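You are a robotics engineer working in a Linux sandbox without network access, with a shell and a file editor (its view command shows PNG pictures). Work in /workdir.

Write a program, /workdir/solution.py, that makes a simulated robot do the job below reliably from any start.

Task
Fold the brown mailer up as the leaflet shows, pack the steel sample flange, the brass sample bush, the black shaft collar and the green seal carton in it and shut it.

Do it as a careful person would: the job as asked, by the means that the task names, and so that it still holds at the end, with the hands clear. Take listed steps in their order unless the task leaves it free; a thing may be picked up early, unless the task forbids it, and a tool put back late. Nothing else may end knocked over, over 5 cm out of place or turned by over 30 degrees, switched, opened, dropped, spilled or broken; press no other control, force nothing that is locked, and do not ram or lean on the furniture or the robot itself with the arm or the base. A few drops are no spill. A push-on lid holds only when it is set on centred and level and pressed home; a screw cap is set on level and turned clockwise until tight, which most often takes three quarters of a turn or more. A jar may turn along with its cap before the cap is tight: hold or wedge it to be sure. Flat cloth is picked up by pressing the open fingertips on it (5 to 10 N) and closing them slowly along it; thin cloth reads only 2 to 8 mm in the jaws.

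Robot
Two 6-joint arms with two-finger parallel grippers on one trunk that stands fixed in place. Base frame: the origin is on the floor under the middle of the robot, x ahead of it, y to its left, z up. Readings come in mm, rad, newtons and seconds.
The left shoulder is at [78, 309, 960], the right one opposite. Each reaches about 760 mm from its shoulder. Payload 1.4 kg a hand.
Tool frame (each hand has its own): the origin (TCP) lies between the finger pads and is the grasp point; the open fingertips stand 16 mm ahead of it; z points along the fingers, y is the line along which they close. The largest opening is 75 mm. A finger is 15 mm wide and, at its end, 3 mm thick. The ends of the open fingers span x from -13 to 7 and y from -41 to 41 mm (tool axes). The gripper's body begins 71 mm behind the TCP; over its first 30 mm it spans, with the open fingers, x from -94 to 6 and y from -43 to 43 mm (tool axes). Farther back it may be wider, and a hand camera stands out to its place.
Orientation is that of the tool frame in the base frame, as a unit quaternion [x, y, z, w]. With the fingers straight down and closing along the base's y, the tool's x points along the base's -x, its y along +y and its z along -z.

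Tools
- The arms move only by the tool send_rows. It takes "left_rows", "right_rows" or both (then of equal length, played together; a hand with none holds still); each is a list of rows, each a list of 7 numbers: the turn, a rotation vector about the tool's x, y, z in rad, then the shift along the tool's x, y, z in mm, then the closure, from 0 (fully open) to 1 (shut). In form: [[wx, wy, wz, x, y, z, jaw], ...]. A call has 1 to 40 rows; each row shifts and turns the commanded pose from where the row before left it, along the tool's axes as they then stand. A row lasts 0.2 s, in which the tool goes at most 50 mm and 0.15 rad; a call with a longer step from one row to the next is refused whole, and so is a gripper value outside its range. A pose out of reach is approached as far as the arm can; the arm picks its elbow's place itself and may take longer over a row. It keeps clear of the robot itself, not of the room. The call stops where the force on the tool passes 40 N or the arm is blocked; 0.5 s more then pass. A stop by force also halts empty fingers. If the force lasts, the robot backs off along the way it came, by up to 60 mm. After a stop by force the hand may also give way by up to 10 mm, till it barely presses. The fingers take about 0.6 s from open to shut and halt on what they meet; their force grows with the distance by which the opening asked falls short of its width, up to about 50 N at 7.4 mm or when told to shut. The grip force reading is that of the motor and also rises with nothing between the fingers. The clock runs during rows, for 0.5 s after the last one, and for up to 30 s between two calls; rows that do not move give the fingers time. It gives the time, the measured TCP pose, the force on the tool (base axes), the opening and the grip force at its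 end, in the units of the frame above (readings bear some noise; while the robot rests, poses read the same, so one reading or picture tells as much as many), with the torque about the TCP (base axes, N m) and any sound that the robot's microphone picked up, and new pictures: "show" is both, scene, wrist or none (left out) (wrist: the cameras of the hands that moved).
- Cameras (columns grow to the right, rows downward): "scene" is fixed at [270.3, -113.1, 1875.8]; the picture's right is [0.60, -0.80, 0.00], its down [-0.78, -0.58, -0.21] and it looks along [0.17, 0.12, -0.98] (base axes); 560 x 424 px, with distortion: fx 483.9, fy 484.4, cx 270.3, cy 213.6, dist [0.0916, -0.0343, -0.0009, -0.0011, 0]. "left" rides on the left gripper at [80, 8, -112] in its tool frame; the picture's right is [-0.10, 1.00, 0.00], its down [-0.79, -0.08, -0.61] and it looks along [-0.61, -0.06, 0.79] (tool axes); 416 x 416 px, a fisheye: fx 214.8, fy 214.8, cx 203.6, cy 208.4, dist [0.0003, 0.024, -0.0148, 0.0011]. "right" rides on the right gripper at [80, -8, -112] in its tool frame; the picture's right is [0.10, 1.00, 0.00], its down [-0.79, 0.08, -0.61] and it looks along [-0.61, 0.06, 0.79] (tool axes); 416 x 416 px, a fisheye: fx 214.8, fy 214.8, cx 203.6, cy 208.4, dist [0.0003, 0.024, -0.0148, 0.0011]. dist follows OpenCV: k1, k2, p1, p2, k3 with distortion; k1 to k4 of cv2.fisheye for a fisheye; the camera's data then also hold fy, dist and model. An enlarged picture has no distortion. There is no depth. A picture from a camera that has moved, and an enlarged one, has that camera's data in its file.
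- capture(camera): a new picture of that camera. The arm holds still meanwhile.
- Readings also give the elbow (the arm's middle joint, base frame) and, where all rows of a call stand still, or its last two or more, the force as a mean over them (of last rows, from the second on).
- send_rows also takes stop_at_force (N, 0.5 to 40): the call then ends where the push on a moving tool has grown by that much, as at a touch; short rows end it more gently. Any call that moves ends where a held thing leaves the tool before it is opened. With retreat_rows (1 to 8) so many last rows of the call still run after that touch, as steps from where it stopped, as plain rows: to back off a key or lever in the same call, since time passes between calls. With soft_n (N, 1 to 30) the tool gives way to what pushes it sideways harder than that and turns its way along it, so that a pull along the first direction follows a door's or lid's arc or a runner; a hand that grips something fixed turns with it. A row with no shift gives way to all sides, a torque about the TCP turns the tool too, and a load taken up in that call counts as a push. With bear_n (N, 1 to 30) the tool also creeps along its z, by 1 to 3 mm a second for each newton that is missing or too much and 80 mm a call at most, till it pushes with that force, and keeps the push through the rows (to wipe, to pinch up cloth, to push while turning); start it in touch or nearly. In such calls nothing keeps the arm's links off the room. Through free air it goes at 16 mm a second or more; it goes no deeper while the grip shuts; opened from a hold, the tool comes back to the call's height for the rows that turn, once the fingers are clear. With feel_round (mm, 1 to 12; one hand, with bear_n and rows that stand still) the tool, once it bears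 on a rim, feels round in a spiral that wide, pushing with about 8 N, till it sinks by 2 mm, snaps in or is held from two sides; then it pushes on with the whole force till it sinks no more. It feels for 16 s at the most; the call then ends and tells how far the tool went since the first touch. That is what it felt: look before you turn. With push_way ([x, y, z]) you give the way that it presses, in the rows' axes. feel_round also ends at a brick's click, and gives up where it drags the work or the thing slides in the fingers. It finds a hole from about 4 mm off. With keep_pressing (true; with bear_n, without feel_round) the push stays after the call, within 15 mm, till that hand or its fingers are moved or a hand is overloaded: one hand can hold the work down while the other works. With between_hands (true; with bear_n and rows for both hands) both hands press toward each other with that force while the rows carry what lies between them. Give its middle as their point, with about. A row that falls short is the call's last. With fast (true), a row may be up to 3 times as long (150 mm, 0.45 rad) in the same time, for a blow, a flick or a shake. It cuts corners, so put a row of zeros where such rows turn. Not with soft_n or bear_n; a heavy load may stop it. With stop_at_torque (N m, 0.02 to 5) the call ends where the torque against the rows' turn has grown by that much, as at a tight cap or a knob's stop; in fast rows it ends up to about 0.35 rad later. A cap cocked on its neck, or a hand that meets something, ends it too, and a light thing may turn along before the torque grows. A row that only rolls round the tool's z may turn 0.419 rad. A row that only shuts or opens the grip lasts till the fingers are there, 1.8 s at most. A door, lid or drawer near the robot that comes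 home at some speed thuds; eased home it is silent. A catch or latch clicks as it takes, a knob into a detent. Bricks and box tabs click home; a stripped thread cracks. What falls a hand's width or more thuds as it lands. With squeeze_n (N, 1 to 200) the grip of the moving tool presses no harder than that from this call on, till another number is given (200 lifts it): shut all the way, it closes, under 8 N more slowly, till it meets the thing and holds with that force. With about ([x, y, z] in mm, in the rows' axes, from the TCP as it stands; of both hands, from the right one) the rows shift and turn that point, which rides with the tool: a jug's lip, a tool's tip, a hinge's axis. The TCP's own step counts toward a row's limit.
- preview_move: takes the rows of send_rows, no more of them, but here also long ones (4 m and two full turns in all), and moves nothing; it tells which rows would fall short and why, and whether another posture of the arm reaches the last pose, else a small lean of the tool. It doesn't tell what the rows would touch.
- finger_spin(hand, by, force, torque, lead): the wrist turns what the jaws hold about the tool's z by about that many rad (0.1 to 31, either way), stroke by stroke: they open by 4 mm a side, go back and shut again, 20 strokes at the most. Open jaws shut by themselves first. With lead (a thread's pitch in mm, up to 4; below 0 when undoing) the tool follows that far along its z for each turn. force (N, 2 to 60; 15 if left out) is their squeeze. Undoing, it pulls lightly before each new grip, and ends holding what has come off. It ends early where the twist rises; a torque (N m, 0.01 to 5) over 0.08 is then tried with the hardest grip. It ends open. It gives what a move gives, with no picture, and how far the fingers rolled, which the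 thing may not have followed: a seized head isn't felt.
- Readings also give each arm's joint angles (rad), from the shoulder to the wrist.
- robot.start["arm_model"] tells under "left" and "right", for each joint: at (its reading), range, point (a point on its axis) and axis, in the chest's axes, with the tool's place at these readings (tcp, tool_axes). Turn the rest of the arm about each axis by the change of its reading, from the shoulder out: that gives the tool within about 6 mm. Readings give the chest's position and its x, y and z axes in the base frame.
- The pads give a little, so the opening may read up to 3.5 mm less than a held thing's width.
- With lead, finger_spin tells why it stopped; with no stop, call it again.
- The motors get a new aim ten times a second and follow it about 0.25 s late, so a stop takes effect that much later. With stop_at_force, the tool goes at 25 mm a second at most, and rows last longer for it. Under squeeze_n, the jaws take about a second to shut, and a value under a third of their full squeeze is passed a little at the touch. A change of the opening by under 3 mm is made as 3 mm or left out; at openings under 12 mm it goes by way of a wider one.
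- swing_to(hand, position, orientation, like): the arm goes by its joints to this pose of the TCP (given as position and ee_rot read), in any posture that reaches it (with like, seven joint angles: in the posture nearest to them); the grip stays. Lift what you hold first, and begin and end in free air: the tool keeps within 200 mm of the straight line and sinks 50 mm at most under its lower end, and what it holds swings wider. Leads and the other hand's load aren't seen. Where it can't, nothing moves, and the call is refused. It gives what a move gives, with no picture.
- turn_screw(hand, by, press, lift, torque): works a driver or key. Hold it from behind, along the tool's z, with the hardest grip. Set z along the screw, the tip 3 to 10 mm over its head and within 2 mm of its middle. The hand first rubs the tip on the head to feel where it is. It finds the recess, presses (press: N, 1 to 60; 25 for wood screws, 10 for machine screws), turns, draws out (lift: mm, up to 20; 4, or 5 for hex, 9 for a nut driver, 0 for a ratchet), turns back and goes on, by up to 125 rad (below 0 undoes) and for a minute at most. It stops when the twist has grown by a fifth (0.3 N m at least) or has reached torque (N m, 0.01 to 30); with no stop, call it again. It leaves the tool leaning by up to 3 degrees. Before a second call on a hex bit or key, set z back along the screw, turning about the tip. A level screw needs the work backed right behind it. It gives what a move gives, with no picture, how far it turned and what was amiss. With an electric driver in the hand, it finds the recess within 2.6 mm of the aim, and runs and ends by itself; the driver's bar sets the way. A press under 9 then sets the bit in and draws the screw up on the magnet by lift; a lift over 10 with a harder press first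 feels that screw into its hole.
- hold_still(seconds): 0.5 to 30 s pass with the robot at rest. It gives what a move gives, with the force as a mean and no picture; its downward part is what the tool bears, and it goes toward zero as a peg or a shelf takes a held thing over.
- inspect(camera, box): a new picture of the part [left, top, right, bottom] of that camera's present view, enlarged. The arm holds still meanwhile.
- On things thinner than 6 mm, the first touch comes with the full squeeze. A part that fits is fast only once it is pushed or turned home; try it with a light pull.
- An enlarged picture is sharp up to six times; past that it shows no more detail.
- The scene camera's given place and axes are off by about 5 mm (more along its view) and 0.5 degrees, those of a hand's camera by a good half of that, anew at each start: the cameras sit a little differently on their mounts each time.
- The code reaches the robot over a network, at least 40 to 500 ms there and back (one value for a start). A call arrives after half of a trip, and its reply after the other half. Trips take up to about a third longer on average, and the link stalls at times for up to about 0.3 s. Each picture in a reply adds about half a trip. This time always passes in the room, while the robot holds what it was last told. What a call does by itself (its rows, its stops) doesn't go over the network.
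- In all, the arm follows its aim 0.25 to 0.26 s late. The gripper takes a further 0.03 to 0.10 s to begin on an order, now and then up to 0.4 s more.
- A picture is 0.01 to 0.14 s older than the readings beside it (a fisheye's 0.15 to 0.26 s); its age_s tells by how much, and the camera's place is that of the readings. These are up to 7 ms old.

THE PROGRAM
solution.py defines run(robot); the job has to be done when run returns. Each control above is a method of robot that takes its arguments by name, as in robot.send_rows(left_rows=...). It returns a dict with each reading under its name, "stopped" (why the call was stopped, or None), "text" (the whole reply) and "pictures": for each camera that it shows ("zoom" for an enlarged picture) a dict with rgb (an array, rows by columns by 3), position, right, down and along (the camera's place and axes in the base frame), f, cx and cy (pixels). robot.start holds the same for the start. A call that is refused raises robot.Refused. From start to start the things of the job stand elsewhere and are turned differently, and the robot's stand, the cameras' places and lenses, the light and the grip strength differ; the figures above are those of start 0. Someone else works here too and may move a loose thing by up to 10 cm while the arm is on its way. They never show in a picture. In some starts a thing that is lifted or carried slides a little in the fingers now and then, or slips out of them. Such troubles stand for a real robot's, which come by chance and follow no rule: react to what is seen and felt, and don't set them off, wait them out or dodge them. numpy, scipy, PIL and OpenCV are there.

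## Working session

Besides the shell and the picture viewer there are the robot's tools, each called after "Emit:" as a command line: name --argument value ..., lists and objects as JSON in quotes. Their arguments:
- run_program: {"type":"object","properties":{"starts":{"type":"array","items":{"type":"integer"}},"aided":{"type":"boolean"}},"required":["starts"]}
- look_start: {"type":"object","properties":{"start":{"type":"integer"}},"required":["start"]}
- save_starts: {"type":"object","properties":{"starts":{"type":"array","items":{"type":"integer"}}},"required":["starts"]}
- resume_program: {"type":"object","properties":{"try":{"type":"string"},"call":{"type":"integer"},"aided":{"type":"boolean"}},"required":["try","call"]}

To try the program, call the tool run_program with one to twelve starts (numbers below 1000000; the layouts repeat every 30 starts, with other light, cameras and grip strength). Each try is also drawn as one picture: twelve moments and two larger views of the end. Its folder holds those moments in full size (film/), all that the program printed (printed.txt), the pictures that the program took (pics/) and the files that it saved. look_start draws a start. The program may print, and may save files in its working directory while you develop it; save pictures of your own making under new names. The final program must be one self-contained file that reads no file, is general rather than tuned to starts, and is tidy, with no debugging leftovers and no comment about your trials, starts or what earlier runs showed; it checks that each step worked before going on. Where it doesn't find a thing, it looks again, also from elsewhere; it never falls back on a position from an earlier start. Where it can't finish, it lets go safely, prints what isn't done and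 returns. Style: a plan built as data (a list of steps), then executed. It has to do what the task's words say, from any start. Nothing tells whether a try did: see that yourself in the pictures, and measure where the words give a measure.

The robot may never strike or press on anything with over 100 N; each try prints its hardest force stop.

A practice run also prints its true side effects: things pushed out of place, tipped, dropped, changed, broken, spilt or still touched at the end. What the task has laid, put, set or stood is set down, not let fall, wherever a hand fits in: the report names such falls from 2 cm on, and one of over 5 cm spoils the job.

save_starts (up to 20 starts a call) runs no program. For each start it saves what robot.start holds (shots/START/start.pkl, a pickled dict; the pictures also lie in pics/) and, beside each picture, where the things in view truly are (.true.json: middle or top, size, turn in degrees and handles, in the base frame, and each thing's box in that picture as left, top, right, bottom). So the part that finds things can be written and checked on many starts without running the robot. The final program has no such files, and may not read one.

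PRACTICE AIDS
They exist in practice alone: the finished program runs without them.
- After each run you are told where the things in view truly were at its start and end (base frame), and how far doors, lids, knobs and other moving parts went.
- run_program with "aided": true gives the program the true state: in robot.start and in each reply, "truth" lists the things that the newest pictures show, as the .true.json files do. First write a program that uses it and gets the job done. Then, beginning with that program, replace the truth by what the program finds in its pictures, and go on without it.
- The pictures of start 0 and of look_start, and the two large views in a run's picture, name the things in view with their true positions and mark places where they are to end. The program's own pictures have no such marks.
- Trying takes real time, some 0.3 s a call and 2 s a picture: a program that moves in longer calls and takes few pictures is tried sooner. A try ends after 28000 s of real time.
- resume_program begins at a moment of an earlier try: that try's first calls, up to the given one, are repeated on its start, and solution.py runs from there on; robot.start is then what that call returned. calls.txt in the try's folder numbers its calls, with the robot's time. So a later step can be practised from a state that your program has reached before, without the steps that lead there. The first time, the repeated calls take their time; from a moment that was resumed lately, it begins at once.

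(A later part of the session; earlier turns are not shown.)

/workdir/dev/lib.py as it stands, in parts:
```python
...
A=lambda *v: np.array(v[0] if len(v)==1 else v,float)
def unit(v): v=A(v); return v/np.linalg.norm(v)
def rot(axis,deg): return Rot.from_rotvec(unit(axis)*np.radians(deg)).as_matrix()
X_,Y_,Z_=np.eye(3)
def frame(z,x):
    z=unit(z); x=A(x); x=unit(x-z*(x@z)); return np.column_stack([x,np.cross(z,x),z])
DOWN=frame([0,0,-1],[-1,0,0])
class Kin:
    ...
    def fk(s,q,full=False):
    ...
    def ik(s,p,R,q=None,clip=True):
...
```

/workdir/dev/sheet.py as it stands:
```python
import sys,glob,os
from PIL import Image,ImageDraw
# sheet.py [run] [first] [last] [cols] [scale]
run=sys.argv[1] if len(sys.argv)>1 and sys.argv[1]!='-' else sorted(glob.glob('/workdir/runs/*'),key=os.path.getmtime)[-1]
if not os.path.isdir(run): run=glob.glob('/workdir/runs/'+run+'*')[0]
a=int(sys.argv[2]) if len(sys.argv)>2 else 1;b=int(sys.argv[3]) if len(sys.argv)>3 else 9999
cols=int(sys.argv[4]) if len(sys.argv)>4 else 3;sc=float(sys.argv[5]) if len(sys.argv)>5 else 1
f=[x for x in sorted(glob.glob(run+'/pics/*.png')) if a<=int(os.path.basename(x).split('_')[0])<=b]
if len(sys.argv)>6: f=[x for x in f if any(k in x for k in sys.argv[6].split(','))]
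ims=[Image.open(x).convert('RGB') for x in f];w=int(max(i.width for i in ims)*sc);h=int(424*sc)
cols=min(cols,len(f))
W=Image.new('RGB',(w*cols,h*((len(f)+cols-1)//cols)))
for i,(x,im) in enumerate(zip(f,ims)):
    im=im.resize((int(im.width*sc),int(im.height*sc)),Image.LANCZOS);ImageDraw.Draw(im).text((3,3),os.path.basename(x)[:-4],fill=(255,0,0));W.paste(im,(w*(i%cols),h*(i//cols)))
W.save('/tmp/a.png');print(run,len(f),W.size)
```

View /workdir/shots/14/pics/000_scene.png

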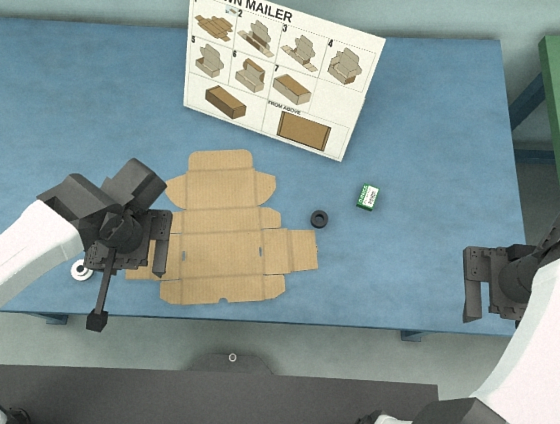

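```bash
cd /workdir; ls runs/003_start0/pics runs/004_start14/pics runs/012_start14/pics; python3 -c "
import pickle
P=pickle.load(open('runs/013_start25/probe.pkl','rb'))
for p in P[:6]+P[80:84]: print(p[-1][:500]);print()
"; cat runs/012_start14/printed.txt | head -40
```

```text
runs/003_start0/pics:
000_left.json
000_left.png
000_right.json
000_right.png
000_scene.json
000_scene.png
001_zoom.json
001_zoom.png
002_zoom.json
002_zoom.png
003_zoom.json
003_zoom.png
004_zoom.json
004_zoom.png
005_zoom.json
005_zoom.png
006_zoom.json
006_zoom.png
007_zoom.json
007_zoom.png
008_zoom.json
008_zoom.png
009_zoom.json
009_zoom.png

runs/004_start14/pics:
000_left.json
000_left.png
000_right.json
000_right.png
000_scene.json
000_scene.png
005_zoom.json
005_zoom.png
006_zoom.json
006_zoom.png
008_zoom.json
008_zoom.png
009_zoom.json
009_zoom.png
010_left.json
010_left.png
011_right.json
011_right.png
014_left.json
014_left.png
015_right.json
015_right.png

runs/012_start14/pics:
000_left.json
000_left.png
000_right.json
000_right.png
000_scene.json
000_scene.png
005_right.json
005_right.png
012_right.json
012_right.png
014_right.json
014_right.png
024_right.json
024_right.png
right hand would fall short: row 28, 29, 30, 31, 32, 33, 34, 35, 36, 37, 38, 39 (row 28: the arm would meet the other arm; short by 3.0 mm and 0.0 rad; another posture of the arm reaches the last pose)

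right hand would fall short: row 1, 2, 3, 4, 5, 6, 7, 8, 9, 10, 11, 12, 13, 14, 15, 16, 17, 18, 19, 20, 21, 22, 23, 24, 25 (row 1: the arm would meet the robot's body; short by 79.0 mm and 0.593 rad; another posture of the arm reaches the last pose)

right hand would fall short: row 1, 2, 3, 4, 5, 6, 7, 8, 9, 10, 11, 12, 13, 14, 15, 16, 17, 18, 19, 20, 21, 32, 33, 34, 35, 36, 37, 38, 39 (row 1: the arm would meet the robot's body; short by 69.0 mm and 0.506 rad; another posture of the arm reaches the last pose)

right hand would fall short: row 11, 12, 13, 14, 15, 16, 17, 18, 19, 20, 21, 22, 23, 24, 25, 26, 27, 28, 29, 30, 31, 32, 33, 34, 35, 36, 37, 38, 39 (row 11: the arm would meet the other arm; short by 4.0 mm and 0.0 rad; another posture of the arm reaches the last pose)

right hand would fall short: row 25, 26, 27, 28, 29, 30, 31, 32, 33, 34, 35, 36, 37, 38, 39 (row 25: the arm would meet the other arm; short by 4.0 mm and 0.0 rad; another posture of the arm reaches the last pose)

every row is in reach

right hand would fall short: row 24, 25, 26, 27, 28, 29, 30, 31, 32, 33, 34, 35, 36, 37, 38, 39 (row 24: the arm would meet the robot's body; short by 8.0 mm and 0.0 rad; no clear posture reaches the last pose from here)

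right hand would fall short: row 22, 23, 24, 25, 26, 27, 28, 29, 30, 31, 32, 33, 34, 35, 36, 37, 38, 39 (row 22: the arm would meet the robot's body; short by 9.0 mm and 0.0 rad; no clear posture reaches the last pose from here)

right hand would fall short: row 15, 16, 17, 18, 19, 20, 21, 22, 23, 24, 25, 26, 27, 28, 29, 30, 31, 32, 33, 34, 35, 36, 37, 38, 39 (row 15: the arm would meet the robot's body; short by 5.0 mm and 0.0 rad; no clear posture reaches the last pose from here)

right hand would fall short: row 30, 31, 32, 33, 34, 35, 36, 37, 38, 39 (row 30: the arm would meet the robot's body; short by 10.0 mm and 0.0 rad; no clear posture reaches the last pose from here)

t7 l tip [21.4 36.3  0. ] err [-8.6 -3.7 -3. ] 1.6deg F [-1.4 -1.5 22.5] op 0.0  @414,-15,-84
t7 r tip [  31.1 -118.4    0.7] err [ 1.1 -2.4  0.7] 0.5deg F [ 1.6 -1.6  3.8] op 36.8  @414,-15,-84
   !! right hand out of reach, approached as far as the arm can: row 4 (row 4: the arm would meet the other arm; short by 8.0 mm and 0.017 rad)
t9 r tip [ 30.3 -86.6   5.8] err [0. 0. 0.] 0.0deg F [ 2.  -4.8  3.6] op 37.2  @414,-15,-84
   !! right hand out of reach, approached as far as the arm can: row 1 (row 1: the arm would meet the other arm; short by 11.0 mm and 0.017 rad)
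t10 r tip [ 30.3 -86.5   5.8] err [0. 0. 0.] 0.0deg F [ 1.7 -4.   4.2] op 37.2  @414,-15,-84
   !! right hand out of reach, approached as far as the arm can: row 1 (row 1: the arm would meet the other arm; short by 25.0 mm and 0.052 rad)
t11 r tip [ 30.3 -86.5   5.7] err [0. 0. 0.] 0.0deg F [ 1.  -5.8  5.1] op 37.2  @414,-15,-84
   !! right hand out of reach, approached as far as the arm can: row 1 (row 1: the arm would meet the other arm; short by 21.0 mm and 0.035 rad)
t12 r tip [ 30.2 -86.4   5.8] err [0. 0. 0.] 0.0deg F [ 0.9 -4.9  4.6] op 37.2  @414,-15,-84
   !! right hand out of reach, approached as far as the arm can: row 1 (row 1: the arm would meet the other arm; short by 18.0 mm and 0.035 rad)
t13 r tip [ 30.2 -86.4   5.8] err [0. 0. 0.] 0.0deg F [-0.1 -3.4  4.8] op 37.2  @414,-15,-84
   !! right hand out of reach, approached as far as the arm can: row 1 (row 1: the arm would meet the other arm; short by 16.0 mm and 0.017 rad)
t14 r tip [ 30.2 -86.4   5.8] err [0. 0. 0.] 0.0deg F [ 1.2 -5.6  4.9] op 37.2  @414,-15,-84
   !! right hand out of reach, approached as far as the arm can: row 1 (row 1: the arm would meet the other arm; short by 20.0 mm and 0.017 rad)
t16 r tip [ 30.2 -86.4   5.8] err [0. 0. 0.] 0.0deg F [ 0.4 -4.5  5.5] op 37.2  @414,-15,-84
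   !! stopped in row 1 (left hand): the force on the tool passed its limit at 40 N (the readings are from after the stop); the commanded pose is now the measured one
t17 r tip [ 31.2 -91.4   6.1] err [0. 0. 0.] 0.0deg F [ 1.2 -0.5  0.5] op 28.4  @416,-15,-84
   !! right hand out of reach, approached as far as the arm can: row 6 (row 6: the arm would meet the other arm; short by 7.0 mm and 0.0 rad)
t19 r tip [ 28.3 -69.7  41.3] err [0. 0. 0.] 0.0deg F [ 0.3 -1.1  0.2] op 0.0  @416,-15,-84
t20 r tip [ 30.3 -98.3  34.2] err [ 0.3  1.7 -0.8] 0.7deg F [ 0.1  0.9 -0.6] op 0.0  @416,-15,-84
   !! right hand out of reach, approached as far as the arm can: row 6 (row 6: the arm would meet the other arm; short by 5.0 mm and 0.0 rad)
t22 r tip [ 30.7 -71.3  39.2] err [0. 0. 0.] 0.0deg F [ 0.5 -1.3  0.2] op 0.0  @416,-15,-84
t24 r tip [  33.  -100.1   36. ] err [ 3.  -0.1  1. ] 1.0deg F [-1.7  1.9  0.2] op 0.0  @416,-15,-84
   !! right hand out of reach, approached as far as the arm can: row 5 (row 5: the arm would meet the other arm; short by 3.0 mm and 0.017 rad)
t25 r tip [ 32.  -75.6  39.4] err [0. 0. 0.] 0.0deg F [ 0.7 -0.8 -0.9] op 0.0  @416,-15,-84
t27 r tip [ 29.3 -97.6  37.2] err [-0.7  2.4  2.2] 0.6deg F [-0.3  0.9 -0.5] op 0.0  @416,-15,-84
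t33 r tip [ 29.3 -97.6  37.2] err [-0.7  2.4  2.2] 0.6deg F [-0.3  0.9 -0.5] op 0.0  @416,-15,-84
```

```bash
cd /workdir; python3 dev/sheet.py 003 1 9 3 1
```

```text
/workdir/runs/003_start0 9 (1680, 1272)
```

View /tmp/a.png

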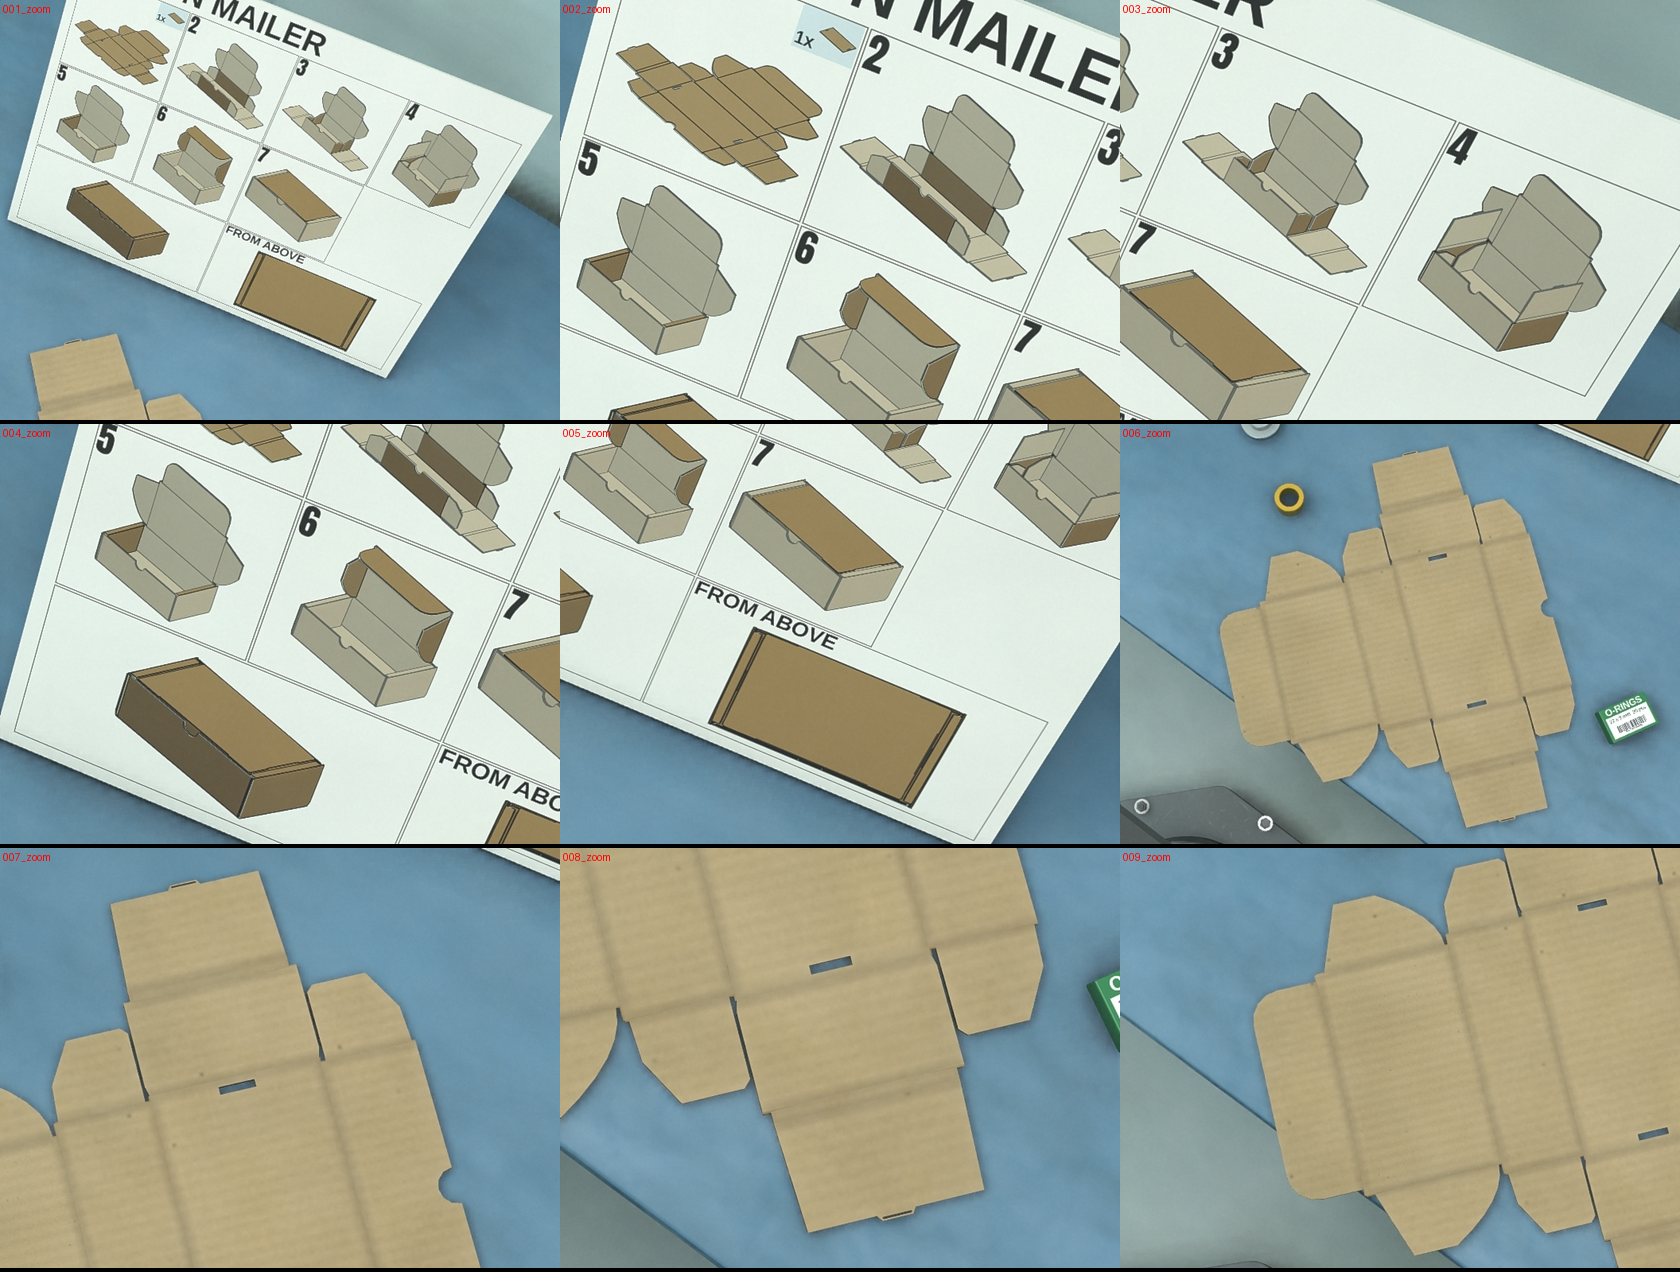

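```bash
cd /workdir; cat runs/008_start14/printed.txt | head -50; cat > dev/guard.py <<'E'
import sys,pickle,re
sys.path.insert(0,'/workdir/dev')
from lib import *
st=pickle.load(open('/workdir/shots/25/start.pkl','rb'))
K={h:Kin(st['arm_model'][h],A(st['chest position'])) for h in('left','right')}
if __name__=='__main__':
    for h in K:
        q,e=K[h].ik(A(350,0,800),DOWN);p,R,J,P=K[h].fk(q,True)
        print(h,q.round(2).tolist(),e);print(((P-p)@R));print((J[3:].T@R).round(2).tolist());print(K[h].lim.round(2).tolist())
    P=pickle.load(open('/workdir/runs/013_start25/probe.pkl','rb'))
    for pl,Rl,jl,pr,Rr,jr,t in P:
        m=re.search(r'\(row (\d+): ([^;]*); short by ([\d.]+)',t)
        if m and int(m[1])>1: print('L' if t.startswith('left') else 'R',m[1],m[2][20:28],m[3],end=' | ')
E
python3 dev/guard.py
```

```text
t8 l at [414.9  -9.9 738.3] err [ 1.9 -4.  47.8] [-0.5 -0.1  0.6] F [-3.4  4.5 17. ] op 75.0
ALPHA 0
t16 r at [ 412.  -225.5  739.3] err [ 1.4 -3.5  3.3] [-0.3 -0.6  0.4] F [-1.9 -0.2  0.6] op 75.0
     [([414.0, -15.0, 721.0], -84.0, 0)]
      tip [168.7 -24.1   3. ]
t18 r at [ 406.2 -225.4  741.8] err [-4.4 -3.4 -9.2] [-0.6  0.9  0.5] F [ 0.   0.2 -1.2] op 75.0
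     [([414.0, -15.0, 721.0], -84.0, 0)]
      tip [168.1 -30.4   5.4]
t20 r at [ 406.8 -224.7  756.7] err [-3.8 -2.7 -9.3] [-0.6  0.8  0.5] F [ 0.7 -1.1 -1.2] op 75.0
     [([414.0, -15.0, 721.0], -84.0, 0)]
      tip [167.5 -29.7  20.3]
t22 r at [ 406.3 -221.1  771.3] err [-3.8 -4.1 -9.7] [-0.6  1.1  0.5] F [-0.3 -0.5 -1.1] op 75.0
     [([414.0, -15.0, 721.0], -84.0, 0)]
      tip [163.8 -29.9  34.9]
ALPHA 25
t32 r at [ 413.6 -220.1  738.5] err [  7.6 -41.8  -0.8] [-7.4 -1.  -0.6] F [  1.5 -11.    6.9] op 22.6
     [([414.0, -15.0, 721.0], -84.0, 0)]
      tip [209.9 -21.8  -0.1]
t33 r at [ 413.5 -219.9  740.5] err [  7.5 -41.6 -13.8] [-8.  -1.2 -0.3] F [ 4.9 -8.5 -2.2] op 22.8
     [([414.0, -15.0, 721.0], -84.0, 0)]
      tip [209.8 -21.8   1.9]
t35 r at [ 413.1 -218.4  755.1] err [  7.1 -40.1 -14.2] [-8.1 -1.5 -0. ] F [ 3.7 -7.9 -1. ] op 22.6
    right inner wall 7 | right wall top 7 [([415.0, -15.0, 721.0], -84.0, 0)]
      tip [208.3 -21.9  16.5]
t37 r at [ 412.3 -210.8  772.6] err [  6.8 -37.5 -11.7] [-7.7 -1.8  0.2] F [ 0.3 -9.   2.4] op 22.6
    right inner wall 20 | right wall top 15 [([415.0, -15.0, 721.0], -84.0, 0)]
      tip [200.6 -21.8  34. ]
ALPHA 50
t47 r at [ 417.5 -223.6  740.3] err [ 10.6 -36.9   1.4] [-4.8 -0.9 -2.4] F [  1.4 -15.3   6.6] op 22.4
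    right inner wall 6 [([415.0, -15.0, 721.0], -84.0, 0)]
      tip [204.4 -18.    1. ]
t49 r at [ 416.3 -223.3  741.2] err [  9.4 -36.6 -12.7] [-6.1 -1.3 -1.5] F [  2.4 -13.2   1.7] op 22.6
    right inner wall 7 [([415.0, -15.0, 721.0], -84.0, 0)]
      tip [204.4 -19.2   1.9]
t51 r at [ 417.  -220.7  751.8] err [ 10.1 -34.  -17.1] [-6.5 -2.3 -1.1] F [  3.2 -10.8   0.4] op 22.6
    right inner wall 12 | right wall top 5 [([415.0, -15.0, 721.0], -84.0, 0)]
      tip [202.1 -17.9  12.4]
t53 r at [ 413.1 -193.7  775.8] err [  6.7 -12.   -8.1] [-3.  -2.   0.7] F [ 0.8 -1.5 -0.7] op 22.0
    right inner wall 16 | right wall top 9 | right outer wall 17 [([415.0, -14.0, 721.0], -84.0, 0)]
      tip [173.7 -19.1  36.7]
left [0.73, 0.84, 1.37, 0.94, 1.57, 0.73] 0.000410687168458795
[[ 290.   300.  -119.2]
 [ 275.1  286.6 -160.1]
 [ 129.3  155.7 -337.1]
 [ -43.9    0.1 -240.3]
 [ -73.3  -26.3 -166.3]
 [ -44.     0.1 -130.9]]
[[0.0, 0.0, 1.0], [-0.67, 0.74, -0.0], [-0.67, 0.74, -0.0], [-0.67, 0.74, -0.0], [-0.74, -0.67, 0.0], [-0.0, 0.0, -1.0]]
[[-2.58, 3.02], [-1.54, 2.06], [0.03, 3.05], [-1.54, 1.54], [0.03, 3.11], [-2.06, 2.06]]
right [0.73, 0.84, 1.37, 0.94, 1.57, 0.73] 0.001423170968042184
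[[ 290.  -300.  -119.2]
 [ 275.2 -286.6 -160.1]
 [ 129.4 -155.7 -337. ]
 [ -43.9   -0.  -240.3]
 [ -73.4   26.3 -166.3]
 [ -44.    -0.  -131. ]]
[[-0.0, 0.0, -1.0], [0.67, 0.74, 0.0], [0.67, 0.74, 0.0], [0.67, 0.74, 0.0], [0.74, -0.67, -0.0], [0.0, -0.0, 1.0]]
[[-2.58, 3.02], [-1.54, 2.06], [0.03, 3.05], [-1.54, 1.54], [0.03, 3.11], [-2.06, 2.06]]
R 28 he other 3.0 | R 11 he other 4.0 | R 25 he other 4.0 | R 26 he other 4.0 | R 33 he other 10.0 | R 28 he other 8.0 | R 24 he other 7.0 | R 22 he other 7.0 | R 18 he other 9.0 | R 30 he other 5.0 | R 27 he other 7.0 | R 19 he other 6.0 | R 23 he other 5.0 | R 38 he other 8.0 | R 14 he other 9.0 | R 37 he other 7.0 | R 29 he other 6.0 | R 25 he other 9.0 | R 31 he other 9.0 | R 34 he other 10.0 | R 33 he other 7.0 | R 24 he other 7.0 | R 26 he other 4.0 | R 29 he other 8.0 | R 34 he other 7.0 | R 33 he other 9.0 | R 30 he other 6.0 | R 14 he other 5.0 | R 30 he other 9.0 | R 31 he other 8.0 | R 25 he other 7.0 | R 24 he other 5.0 | R 15 he other 10.0 | R 16 he other 9.0 | R 36 he other 7.0 | R 34 he other 5.0 | R 32 he other 4.0 | R 30 he other 5.0 | R 24 he other 9.0 | R 20 he other 5.0 | R 30 he other 8.0 | R 27 he other 8.0 | R 35 he other 6.0 | R 21 he other 5.0 | R 20 he other 6.0 | R 17 he other 10.0 | R 33 he other 7.0 | R 32 he other 7.0 | R 32 he other 7.0 | R 25 he other 5.0 | R 19 he other 6.0 | R 20 he other 7.0 | R 24 he robot 8.0 | R 22 he robot 9.0 | R 15 he robot 5.0 | R 30 he robot 10.0 | R 33 he robot 7.0 | R 18 he robot 5.0 | R 25 he robot 5.0 | R 32 he robot 3.0 | R 34 he robot 9.0 | R 16 he robot 7.0 | R 29 he robot 6.0 | R 23 he robot 10.0 | R 20 he robot 10.0 | R 30 he robot 3.0 | R 30 he robot 10.0 | R 32 he robot 6.0 | R 34 he robot 5.0 | R 20 he robot 8.0 | R 34 he robot 4.0 | R 29 he robot 5.0 | R 19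 he robot 9.0 | R 26 he robot 6.0 | R 30 he robot 5.0 | R 29 he robot 10.0 | R 34 he robot 9.0 | R 15 he robot 4.0 | R 30 he robot 8.0 | R 33 he robot 5.0 | R 15 he robot 3.0 | R 34 he robot 6.0 | 
```

```bash
cd /workdir; cat > dev/geo.py <<'E'
import sys,pickle,re
sys.path.insert(0,'/workdir/dev')
from lib import *
from scipy.spatial import cKDTree
def box(x,y,z,d=8):
    g=[np.linspace(a,b,max(2,int(abs(b-a)/d)+1)) for a,b in(x,y,z)]
    P=np.stack(np.meshgrid(*g,indexing='ij'),-1)
    m=np.ones(P.shape[:3],bool);m[1:-1,1:-1,1:-1]=False
    return P[m]
def cyl(a,b,r,d=8):
    a,b=A(a),A(b);z=unit(b-a);R=frame(z,X_ if abs(z[0])<.8 else Y_);o=[]
    for t in np.linspace(0,1,max(2,int(np.linalg.norm(b-a)/d)+1)):
        for rr in ([r] if 0<t<1 else [r,r*.5]):
            for p in np.linspace(0,6.283,max(4,int(6.283*rr/d)),endpoint=False): o.append(a+t*(b-a)+rr*(R[:,0]*np.cos(p)+R[:,1]*np.sin(p)))
    return np.array(o)
def fingers(jaw,d=3):
    o=[];g=37.5*(1-jaw)
    for z in np.arange(16,-54,-d):
        x0=np.interp(-z,[-16,5,26,39,46,60],[-6,-23,-42,-62,-90,-90]);x1=np.interp(-z,[-16,10,45],[6,8,13]);t=np.interp(-z,[-16,5,20,48],[3,7,12,24])
        x2=min(x1,np.interp(-z,[-16,10,53],[6,8,13]))
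        for x in np.linspace(x0,x2,max(2,int((x2-x0)/d)+1)):
            for y in(g,min(g+t,48)): o+=[(x,y,z),(x,-y,z)]
    return np.array(o)
def hand(h,jaw):
    s=1 if h=='left' else -1
    return {'fing':fingers(jaw),'body':box((-90,12),(-48,48),(-88,-53)),'motor':cyl((-44,0,-88),(-44,0,-135),30),
            'cam':box((68,92),(8*s-12,8*s+12),(-124,-100)),'stick':cyl((0,8*s,-95),(75,8*s,-115),6)}
def arm(h,K,q,jaw):
    p,R,J,P=K.fk(q,True);Wx=J[3:].T
    o={k:p+v@R.T for k,v in hand(h,jaw).items()}
    c5=p+R@A(-44,0,-166)
    o['j5']=cyl(c5-Wx[4]*40,c5+Wx[4]*40,30)
    o['l4']=cyl(P[4],P[4]+(P[3]-c5),25)
    o['j4']=cyl(P[3]-Wx[3]*35,P[3]+Wx[3]*35,30)
    o['fore']=cyl(P[2],P[3],32,12)
    return o
def gap(a,b):
    best=(1e9,)
    for k,u in a.items():
        T=cKDTree(u)
        for l,v in b.items():
            d=T.query(v,distance_upper_bound=min(best[0],300))[0].min()
            if d<best[0]: best=(d,k,l)
    return best
st=pickle.load(open('/workdir/shots/25/start.pkl','rb'))
K={h:Kin(st['arm_model'][h],A(st['chest position'])) for h in('left','right')}
def posed(h,p,R,jaw):
    q,e=K[h].ik(A(p),R);return arm(h,K[h],q,jaw)
if __name__=='__main__':
    P=pickle.load(open('/workdir/runs/013_start25/probe.pkl','rb'));res=[]
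    for i,(pl,Rl,jl,pr,Rr,jr,t) in enumerate(P):
        m=re.search(r'\(row (\d+): ([^;]*); short by ([\d.]+)',t)
        if not(m and int(m[1])>1): continue
        p=pr[int(m[1])-1]+unit(pr[0]-pr[1])*float(m[3]);b=posed('right',p,Rr,jr)
        if i<80:
            g=gap(posed('left',pl,Rl,jl),b);res.append((round(g[0]),*g[1:],round(np.linalg.norm(p-pl))))
        else:
            k=min(b,key=lambda k:b[k][:,0].min());x=b[k][b[k][:,0].argmin()]
            k2=min((k for k in b if k!='fore'),key=lambda k:b[k][:,0].min());x2=b[k2][b[k2][:,0].argmin()]
            print(k2,x2.round(),'tcp',p.round())
    print(sorted(res))
E
python3 dev/geo.py
```

```text
body [157.  87. 844.] tcp [247.  32. 761.]
cam [ 168. -273.  867.] tcp [ 262. -266.  744.]
cam [ 169. -237.  811.] tcp [ 307. -270.  747.]
cam [ 104. -336.  897.] tcp [ 207. -258.  812.]
cam [ 125. -283.  934.] tcp [ 183. -253.  813.]
cam [ 171. -101.  836.] tcp [286. -88. 732.]
body [158.  98. 855.] tcp [237.  38. 764.]
fing [142. -34. 736.] tcp [186. -38. 735.]
cam [ 90. -82. 912.] tcp [178. -54. 812.]
cam [170. -47. 836.] tcp [302. -25. 759.]
body [ 149. -294.  802.] tcp [ 210. -243.  739.]
cam [ 171. -287.  856.] tcp [ 256. -178.  786.]
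cam [ 170. -151.  844.] tcp [ 277. -177.  734.]
j4 [ 116.   15. 1066.] tcp [200.  -5. 826.]
body [ 146. -109.  881.] tcp [ 207. -185.  788.]
cam [ 81. -37. 927.] tcp [189. -29. 815.]
cam [  90. -220.  915.] tcp [ 174. -169.  818.]
cam [ 171. -306.  841.] tcp [ 275. -247.  742.]
cam [ 83.  23. 871.] tcp [173.  28. 770.]
j4 [ 145. -233. 1032.] tcp [ 209. -281.  785.]
cam [ 168. -270.  826.] tcp [ 283. -208.  744.]
j4 [ 121.  -25. 1045.] tcp [231. -67. 820.]
j4 [ 143.  -78. 1046.] tcp [202. -94. 799.]
cam [ 124. -293.  900.] tcp [ 214. -236.  813.]
cam [  70. -218.  929.] tcp [ 178. -183.  823.]
cam [165.  43. 782.] tcp [306.   1. 731.]
cam [ 113. -325.  946.] tcp [ 205. -281.  830.]
cam [ 81. -39. 938.] tcp [181. -77. 825.]
j4 [163. -53. 999.] tcp [305. -23. 777.]
fing [ 130. -224.  852.] tcp [ 175. -230.  827.]
[(0, 'body', 'body', 79), (0, 'fing', 'body', 53), (0, 'fing', 'fing', 25), (0, 'fing', 'fing', 38), (0, 'fing', 'fing', 64), (0, 'motor', 'body', 82), (1, 'body', 'body', 56), (1, 'body', 'body', 75), (1, 'body', 'body', 76), (1, 'body', 'body', 87), (1, 'body', 'body', 96), (1, 'body', 'body', 150), (1, 'body', 'fing', 51), (1, 'body', 'fing', 91), (1, 'body', 'fing', 103), (1, 'body', 'fing', 114), (1, 'body', 'fing', 143), (1, 'body', 'stick', 44), (1, 'fing', 'body', 31), (1, 'fing', 'body', 67), (1, 'fing', 'body', 80), (1, 'fing', 'body', 102), (1, 'fing', 'body', 106), (1, 'fing', 'body', 158), (1, 'fing', 'fing', 60), (1, 'fing', 'fing', 62), (1, 'fing', 'fing', 67), (1, 'fing', 'fing', 83), (1, 'fing', 'fing', 118), (1, 'fing', 'fing', 124), (1, 'motor', 'cam', 79), (2, 'body', 'body', 60), (2, 'body', 'body', 63), (2, 'body', 'body', 89), (2, 'body', 'body', 116), (2, 'body', 'body', 151), (2, 'body', 'fing', 124), (2, 'fing', 'body', 126), (2, 'fing', 'body',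 152), (3, 'body', 'body', 106), (3, 'body', 'body', 113), (3, 'body', 'body', 122), (5, 'body', 'body', 138), (5, 'body', 'body', 191), (7, 'fing', 'j5', 168), (11, 'body', 'body', 182), (13, 'fing', 'body', 129), (15, 'body', 'j5', 176), (24, 'l4', 'body', 193), (27, 'body', 'fing', 213), (30, 'body', 'body', 158), (30, 'fing', 'body', 197)]
```

```bash
cd /workdir; cat > /tmp/fitg.py <<'E'
import sys
sys.path.insert(0,'/workdir/dev')
from geo import *
from scipy.optimize import least_squares
P=pickle.load(open('/workdir/runs/013_start25/probe.pkl','rb'));D=[];free=[]
for i,(pl,Rl,jl,pr,Rr,jr,t) in enumerate(P[:80]):
    m=re.search(r'\(row (\d+): ([^;]*); short by ([\d.]+)',t)
    if not(m and int(m[1])>1):
        if not m: free.append((pl,Rl,pr[-1],Rr))
        continue
    p=pr[int(m[1])-1]+unit(pr[0]-pr[1])*float(m[3]);D.append((pl,Rl,p,Rr,jl,jr))
print(len(D),len(free))
def seg(a,b,n=25): return A(a)+np.linspace(0,1,n)[:,None]*(A(b)-A(a))
def res(x,nc):
    pts=[];rad=[]
    for c in x.reshape(nc,5):
        pts.append(seg((c[0],0,c[1]),(c[2],0,c[3])));rad+=[c[4]]*25
    pts=np.vstack(pts);rad=np.array(rad);o=[]
    for pl,Rl,p,Rr,*_ in D:
        a=pl+pts@Rl.T;b=p+pts@Rr.T
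        o.append((np.linalg.norm(a[:,None]-b[None],axis=2)-rad[:,None]-rad[None]).min())
    return np.array(o)
for x0 in ([-44,-166,0,0,40],[-44,-200,-44,-100,45,-44,-100,0,0,20],[-44,-240,-44,-130,45,-44,-130,0,-40,30]):
    x0=A(x0);r=least_squares(res,x0,args=(len(x0)//5,),loss='soft_l1',f_scale=2)
    print(r.x.reshape(-1,5));print(np.sort(r.fun).round())
E
python3 /tmp/fitg.py
```

```text
52 19
[[ -54.5 -190.7  -44.6 -158.6   65. ]]
[-16. -13. -11. -11.  -9.  -9.  -8.  -8.  -7.  -7.  -6.  -5.  -5.  -5.  -4.  -4.  -4.  -3.  -3.  -2.  -2.  -2.  -2.  -2.  -2.  -0.   0.   0.   2.   2.   3.   3.   3.   4.   4.   4.   5.   5.   6.
   6.   6.   6.   6.   8.  10.  11.  11.  12.  12.  12.  15.  23.]
[[ -56.  -182.4  -41.7 -155.9   64.2]
 [ -43.5 -100.2    7.5   -7.1    3.3]]
[-16. -13. -12. -10. -10.  -9.  -9.  -8.  -8.  -7.  -7.  -6.  -6.  -5.  -5.  -4.  -4.  -3.  -3.  -2.  -2.  -2.  -2.  -1.  -1.  -1.   0.   0.   1.   1.   2.   3.   3.   4.   4.   4.   5.   5.   6.
   6.   7.   7.   8.   9.   9.  10.  10.  12.  12.  13.  17.  22.]
[[ -56.2 -248.4  -46.7 -161.6   65.2]
 [ -13.6 -142.8   -0.4  -58.7   34.3]]
[-16. -12. -10. -10.  -9.  -8.  -7.  -7.  -7.  -5.  -5.  -5.  -5.  -5.  -4.  -4.  -3.  -3.  -3.  -3.  -2.  -2.  -1.  -1.  -0.  -0.   0.   1.   1.   1.   1.   2.   2.   3.   3.   3.   3.   4.   4.
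   4.   6.   7.   7.   7.   8.   9.  10.  10.  11.  13.  15.  25.]
```

```bash
cd /workdir; cat > /tmp/g2.py <<'E'
import sys
sys.path.insert(0,'/workdir/dev')
from geo import *
import geo
st=pickle.load(open('/workdir/shots/14/start.pkl','rb'))
for h in K: K[h]=Kin(st['arm_model'][h],A(st['chest position']))
L=pickle.load(open('runs/012_start14/log.pkl','rb'));cm={}
for h,cmd,qd,way,F,r in L:
    cm[h]=cmd
    if len(cm)<2: continue
    ms={k:(A(r[k+'_position']),Rot.from_quat(r[k+'_ee_rot']).as_matrix()) for k in cm}
    w=lambda c:c[0]+c[1]@A(-44,0,-166)
    g=gap(posed('left',*cm['left'],1),posed('right',*ms['right'],.5));g2=gap(posed('left',*ms['left'],1),posed('right',*ms['right'],.5))
    print(h[0],'%.0f'%r['time'],'other' in r['text'],'cmdL',cm['left'][0],'wL',w(cm['left']),w(ms['left']),'wR',w(ms['right']),'%.0f %.0f'%(np.linalg.norm(w(cm['left'])-w(ms['right'])),np.linalg.norm(w(ms['left'])-w(ms['right']))),'%.0f'%g[0],g[1:],'%.0f'%g2[0],g2[1:])
E
python3 /tmp/g2.py
```

```text
r 5 False cmdL [454.2 -29.7 741.1] wL [451.4  15.  906.9] [449.2  13.5 918.4] wR [259.  -17.  914.7] 195 193 66 ('fore', 'l4') 66 ('body', 'body')
l 7 False cmdL [387.4  34.  653.8] wL [420.7  37.3 822.3] [448.6  15.3 901. ] wR [259.9 -17.8 900.1] 187 192 29 ('body', 'fing') 64 ('body', 'body')
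r 7 False cmdL [387.4  34.  653.8] wL [420.7  37.3 822.3] [448.6  15.3 901. ] wR [259.9 -17.8 900.1] 187 192 29 ('body', 'fing') 64 ('body', 'body')
r 9 True cmdL [387.4  34.  653.8] wL [420.7  37.3 822.3] [448.9  15.2 900.9] wR [277.2 -15.4 900.9] 172 174 15 ('body', 'fing') 48 ('body', 'body')
r 10 True cmdL [387.4  34.  653.8] wL [420.7  37.3 822.3] [448.9  15.2 900.9] wR [277.3 -15.4 900.9] 172 174 15 ('body', 'fing') 48 ('body', 'body')
r 11 True cmdL [387.4  34.  653.8] wL [420.7  37.3 822.3] [448.9  15.2 900.9] wR [277.8 -14.9 900.8] 171 174 15 ('body', 'fing') 48 ('body', 'body')
r 12 True cmdL [387.4  34.  653.8] wL [420.7  37.3 822.3] [449.   15.2 900.9] wR [277.9 -14.8 900.9] 171 174 15 ('body', 'fing') 48 ('body', 'body')
r 13 True cmdL [387.4  34.  653.8] wL [420.7  37.3 822.3] [449.   15.2 900.9] wR [277.9 -14.8 900.9] 171 174 15 ('body', 'fing') 48 ('body', 'body')
r 14 True cmdL [387.4  34.  653.8] wL [420.7  37.3 822.3] [449.   15.2 900.9] wR [277.9 -14.8 900.9] 171 174 15 ('body', 'fing') 48 ('body', 'body')
r 16 True cmdL [387.4  34.  653.8] wL [420.7  37.3 822.3] [449.   15.1 900.9] wR [277.9 -14.8 900.9] 171 174 15 ('body', 'fing') 48 ('body', 'body')
r 17 False cmdL [387.4  34.  653.8] wL [420.7  37.3 822.3] [449.8  14.6 903.7] wR [275.5 -16.1 901.9] 174 177 19 ('body', 'fing') 53 ('body', 'body')
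r 19 True cmdL [387.4  34.  653.8] wL [420.7  37.3 822.3] [449.9  14.6 903.8] wR [295.5 -11.3 936.8] 176 160 6 ('body', 'fing') 30 ('fore', 'l4')
r 20 False cmdL [387.4  34.  653.8] wL [420.7  37.3 822.3] [449.9  14.6 903.8] wR [269.2 -15.2 930.1] 193 185 30 ('body', 'fing') 50 ('fore', 'l4')
r 22 True cmdL [387.4  34.  653.8] wL [420.7  37.3 822.3] [449.9  14.6 903.8] wR [296.2 -13.1 935.2] 175 159 8 ('body', 'fing') 30 ('fore', 'l4')
r 24 False cmdL [387.4  34.  653.8] wL [420.7  37.3 822.3] [449.9  14.6 903.8] wR [270.1 -17.4 932.4] 194 185 33 ('body', 'fing') 49 ('fore', 'l4')
r 25 True cmdL [387.4  34.  653.8] wL [420.7  37.3 822.3] [450.2  14.4 903.9] wR [295.2 -14.1 936.1] 177 161 11 ('j5', 'body') 30 ('fore', 'l4')
r 27 False cmdL [387.4  34.  653.8] wL [420.7  37.3 822.3] [450.2  14.4 903.9] wR [272.6 -14.9 934.1] 193 182 30 ('body', 'fing') 46 ('fore', 'l4')
```

```bash
cd /workdir; cat > /tmp/fitg.py <<'E'
import sys
sys.path.insert(0,'/workdir/dev')
from geo import *
from scipy.optimize import least_squares
P=pickle.load(open('/workdir/runs/013_start25/probe.pkl','rb'));D=[];free=[]
def fk(h,p,R): return K[h].fk(K[h].ik(p,R)[0],True)
for i,(pl,Rl,jl,pr,Rr,jr,t) in enumerate(P[:80]):
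    m=re.search(r'\(row (\d+): ([^;]*); short by ([\d.]+)',t)
    if not(m and int(m[1])>1):
        if not m: free.append((fk('left',pl,Rl),fk('right',pr[-1],Rr)))
        continue
    p=pr[int(m[1])-1]+unit(pr[0]-pr[1])*float(m[3]);D.append((fk('left',pl,Rl),fk('right',p,Rr)))
st=pickle.load(open('/workdir/shots/14/start.pkl','rb'))
for h in K: K[h]=Kin(st['arm_model'][h],A(st['chest position']))
L=pickle.load(open('runs/012_start14/log.pkl','rb'));cm={};E=[]
for h,cmd,qd,way,F,r in L:
    cm[h]=cmd
    if 'other' in r['text']:
        ms={k:(A(r[k+'_position']),Rot.from_quat(r[k+'_ee_rot']).as_matrix()) for k in cm}
        E.append((fk('left',*cm['left']),fk('right',*ms['right'])));E.append((fk('left',*ms['left']),fk('right',*ms['right'])))
def seg(a,b,n=30): return A(a)+np.linspace(0,1,n)[:,None]*(A(b)-A(a))
def segs(f):
    p,R,J,P=f
    return [seg(P[2],P[3]),seg(P[3],P[4]),seg(P[4],P[5]),seg(P[5],p)]
def dm(a,b): return np.array([[np.linalg.norm(u[:,None]-v[None],axis=2).min() for v in segs(b)] for u in segs(a)])
M=np.array([dm(*d) for d in D]);print(M.min(0).round());print(np.percentile(M,20,axis=0).round())
def res(x,M): return (M-x[:,None]-x[None]).min((1,2))
for x0 in ([60,60,60,20],[50,60,50,40]):
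    r=least_squares(res,A(x0),args=(M,),loss='soft_l1',f_scale=2);print(r.x,np.sort(r.fun).round())
print(res(r.x,np.array([dm(*d) for d in free])).round())
for e in E[0:2]+E[-2:]: print(dm(*e).round())
E
python3 /tmp/fitg.py
```

```text
[[108. 107. 107. 142.]
 [107.  89.  87.  91.]
 [109.  86.  86.  87.]
 [143.  91.  90.  25.]]
[[146. 127. 128. 164.]
 [115.  93.  91. 104.]
 [115.  93.  92. 100.]
 [155. 109. 103.  62.]]
[ 64.7  25.   47.8 -12.4] [-22.  -9.  -9.  -7.  -6.  -6.  -6.  -5.  -5.  -5.  -5.  -4.  -4.  -3.  -3.  -3.  -3.  -3.  -2.  -2.  -2.  -1.  -1.  -1.  -0.   0.   1.   1.   1.   1.   1.   2.   2.   2.   2.   2.   2.   3.   3.
   3.   4.   4.   4.   5.   5.   6.   7.   8.   8.   9.  18.  24.]
[64.7 34.8 47.8 -5.5] [-22.  -9.  -9.  -7.  -6.  -6.  -6.  -5.  -5.  -5.  -5.  -4.  -4.  -3.  -3.  -3.  -3.  -3.  -2.  -2.  -2.  -1.  -1.  -1.  -0.   0.   1.   1.   1.   1.   1.   2.   2.   2.   2.   2.   2.   3.   3.
   3.   4.   4.   4.   5.   5.   6.   7.   8.   8.   9.  18.  24.]
[21. 21. -4. 19. 21. 21. 21. -1. -1. 21.  4. 21. 21. 11. 21. 15. -4. 11. 21.]
[[141. 100. 100. 141.]
 [181. 121. 121. 145.]
 [240. 166. 156. 123.]
 [242. 166. 156. 115.]]
[[148. 134. 135. 180.]
 [170. 143. 143. 182.]
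 [211. 155. 155. 159.]
 [211. 155. 155. 129.]]
[[132.  78.  78. 117.]
 [184. 111. 111. 125.]
 [251. 177. 164. 112.]
 [260. 181. 164. 111.]]
[[127. 101. 101. 148.]
 [155. 114. 114. 151.]
 [212. 150. 149. 139.]
 [214. 150. 149. 120.]]
```

```bash
cd /workdir; cat > /tmp/g3.py <<'E'
import sys
sys.path.insert(0,'/workdir/dev')
from geo import *
st=pickle.load(open('/workdir/shots/14/start.pkl','rb'))
for h in K: K[h]=Kin(st['arm_model'][h],A(st['chest position']))
L=pickle.load(open('runs/012_start14/log.pkl','rb'))
r=L[5][-1]
for h in K:
    q=A(r[h+'_joint angles'])[K[h].k];print(h,q.round(2).tolist(),r[h+'_elbow']);print(K[h].fk(q,True)[3], r[h+'_position'])
print(K['left'].fk(K['left'].ik(*L[2][1])[0],True)[3])
E
python3 /tmp/g3.py
```

```text
left [0.63, 1.0, 1.36, 0.44, 1.2, -0.77] [255.0, 157.0, 1102.8]
[[  60.   300.   919.3]
 [  76.2  288.2  960.2]
 [ 255.4  156.9 1102.9]
 [ 428.9   29.9  971. ]
 [ 478.9   -6.8  914.6]
 [ 450.4   -1.5  870.2]] [451.6, -24.8, 733.9]
right [0.92, 0.66, 2.02, 0.26, 1.77, -0.78] [171.1, -155.1, 1167.9]
[[  60.  -300.   919.3]
 [  72.1 -284.1  960.2]
 [ 170.7 -154.4 1168. ]
 [ 268.5  -26.2  974. ]
 [ 300.4   15.7  908.7]
 [ 286.4  -14.2  867.3]] [326.8, -54.6, 741.2]
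[[  60.   300.   919.3]
 [  76.2  288.2  960.2]
 [ 270.3  146.9 1070.1]
 [ 418.4   39.1  896.6]
 [ 452.6   14.2  824.3]
 [ 415.4   27.8  789.1]]
```

```bash
cd /workdir
cat > dev/box.py <<'E'
def _side(s,n):
    m=lambda pts:[(s*u,v) for u,v in pts]
    ear=[(90,54.7),(133,54.7),(137,58.5),(137,91.3),(112.5,105.5),(90,106.8)]
    ax=(0,-s,0)
    return {n+'fe':('F',(s*90,0),ax,m([(u,-v) for u,v in ear])),n+'be':('B',(s*90,0),ax,m(ear)),
      n+'o':('base',(s*93.2,0),ax,m([(93.2,-52.7),(151.2,-52.7),(151.2,52.7),(93.2,52.7)])),
      n+'t':(n+'o',(s*151.2,0),ax,m([(151.2,-48.5),(158.1,-48.5),(158.1,48.5),(151.2,48.5)])),
      n+'i':(n+'t',(s*158.1,0),ax,m([(158.1,-48.5),(213,-45.6),(213,45.6),(158.1,48.5)])),
      n+'w':('L',(s*82.2,0),ax,m([(82.2,111.5),(98,114.5),(112,123),(123,136),(130.5,153),(130.5,184.5),(82.2,201.5)]))}
PANELS={'base':(None,None,None,[(-93.2,-51.5),(93.2,-51.5),(93.2,51.5),(-93.2,51.5)]),
  'F':('base',(0,-51.5),(-1,0,0),[(-90,-51.5),(-90,-109),(90,-109),(90,-51.5)]),
  'B':('base',(0,51.5),(1,0,0),[(-90,51.5),(90,51.5),(90,109.5),(-90,109.5)]),
  'L':('B',(0,109.5),(1,0,0),[(-82.2,109.5),(82.2,109.5),(82.2,209),(-82.2,209)]),
  'T':('L',(0,209),(1,0,0),[(-77.3,209),(77.3,209),(77.3,243),(72,255),(60,260.5),(-60,260.5),(-72,255),(-77.3,243)]),
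  **_side(1,'r'),**_side(-1,'l')}
def folded(ang):
    T={'base':(np.eye(3),np.zeros(3))}
    for n,(par,at,ax,_) in PANELS.items():
        if par:
            R,t=T[par];r=rot(ax,ang.get(n,0));c=A(*at,1.5);T[n]=(R@r,t+R@(c-r@c))
    return T
def on(n,p,**ang):
    R,t=folded(ang)[n];return A(p)@R.T+t
SHORT={'front wall':'F','back wall':'B','lid':'L','tuck flap':'T'}
for _s in('left','right'):
    for _k,_v in{'front ear':'fe','back ear':'be','outer wall':'o','wall top':'t','inner wall':'i','lid wing':'w'}.items(): SHORT[_s+' '+_k]=_s[0]+_v
E
cat > dev/mk.sh <<'E'
#!/bin/sh
cd /workdir; cat dev/lib.py dev/box.py dev/bot.py $@ > solution.py
E
python3 - <<'E'
import json,numpy as np
for s in range(30):
    t=json.load(open(f'/workdir/shots/{s}/pics/000_scene.true.json'))['things']
    if s<2: print([x['name'] for x in t if 'mailer' not in x['name']])
E
cat dev/top.py | head -40
```

```text
['steel sample flange', 'brass sample bush', 'black shaft collar', 'green seal carton']
['steel sample flange', 'brass sample bush', 'black shaft collar', 'green seal carton']
import pickle,numpy as np,cv2
from PIL import Image
def proj(p,P):
    P=P-p['position'];d=P@p['along'];x=P@p['right']/d;y=P@p['down']/d
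    k1,k2,p1,p2,k3=p['dist'];r2=np.minimum(x*x+y*y,2);g=1+k1*r2+k2*r2*r2
    return (x*g+2*p1*x*y+p2*(r2+2*x*x))*p['f']+p['cx'],(y*g+p1*(r2+2*y*y)+2*p2*x*y)*p['fy']+p['cy']
S=0.28
xs=np.arange(950,50,-1/S);ys=np.arange(680,-680,-1/S)
Y,X=np.meshgrid(ys,xs)
ims=[]
for s in range(30):
    p=pickle.load(open(f'shots/{s}/start.pkl','rb'))['pictures']['scene']
    u,v=proj(p,np.stack([X,Y,np.full_like(X,721)],-1))
    r=cv2.remap(p['rgb'],u.astype('f4'),v.astype('f4'),cv2.INTER_LINEAR)
    for x in (300,400,500,600,700): cv2.line(r,(int(680*S)-4,int((950-x)*S)),(int(680*S)+4,int((950-x)*S)),(255,0,0),1)
    cv2.putText(r,str(s),(5,20),0,0.7,(255,255,0),2)
    ims.append(r)
Image.fromarray(np.vstack([np.hstack(ims[i*5:i*5+5]) for i in range(6)])).save('/tmp/a.png')
```

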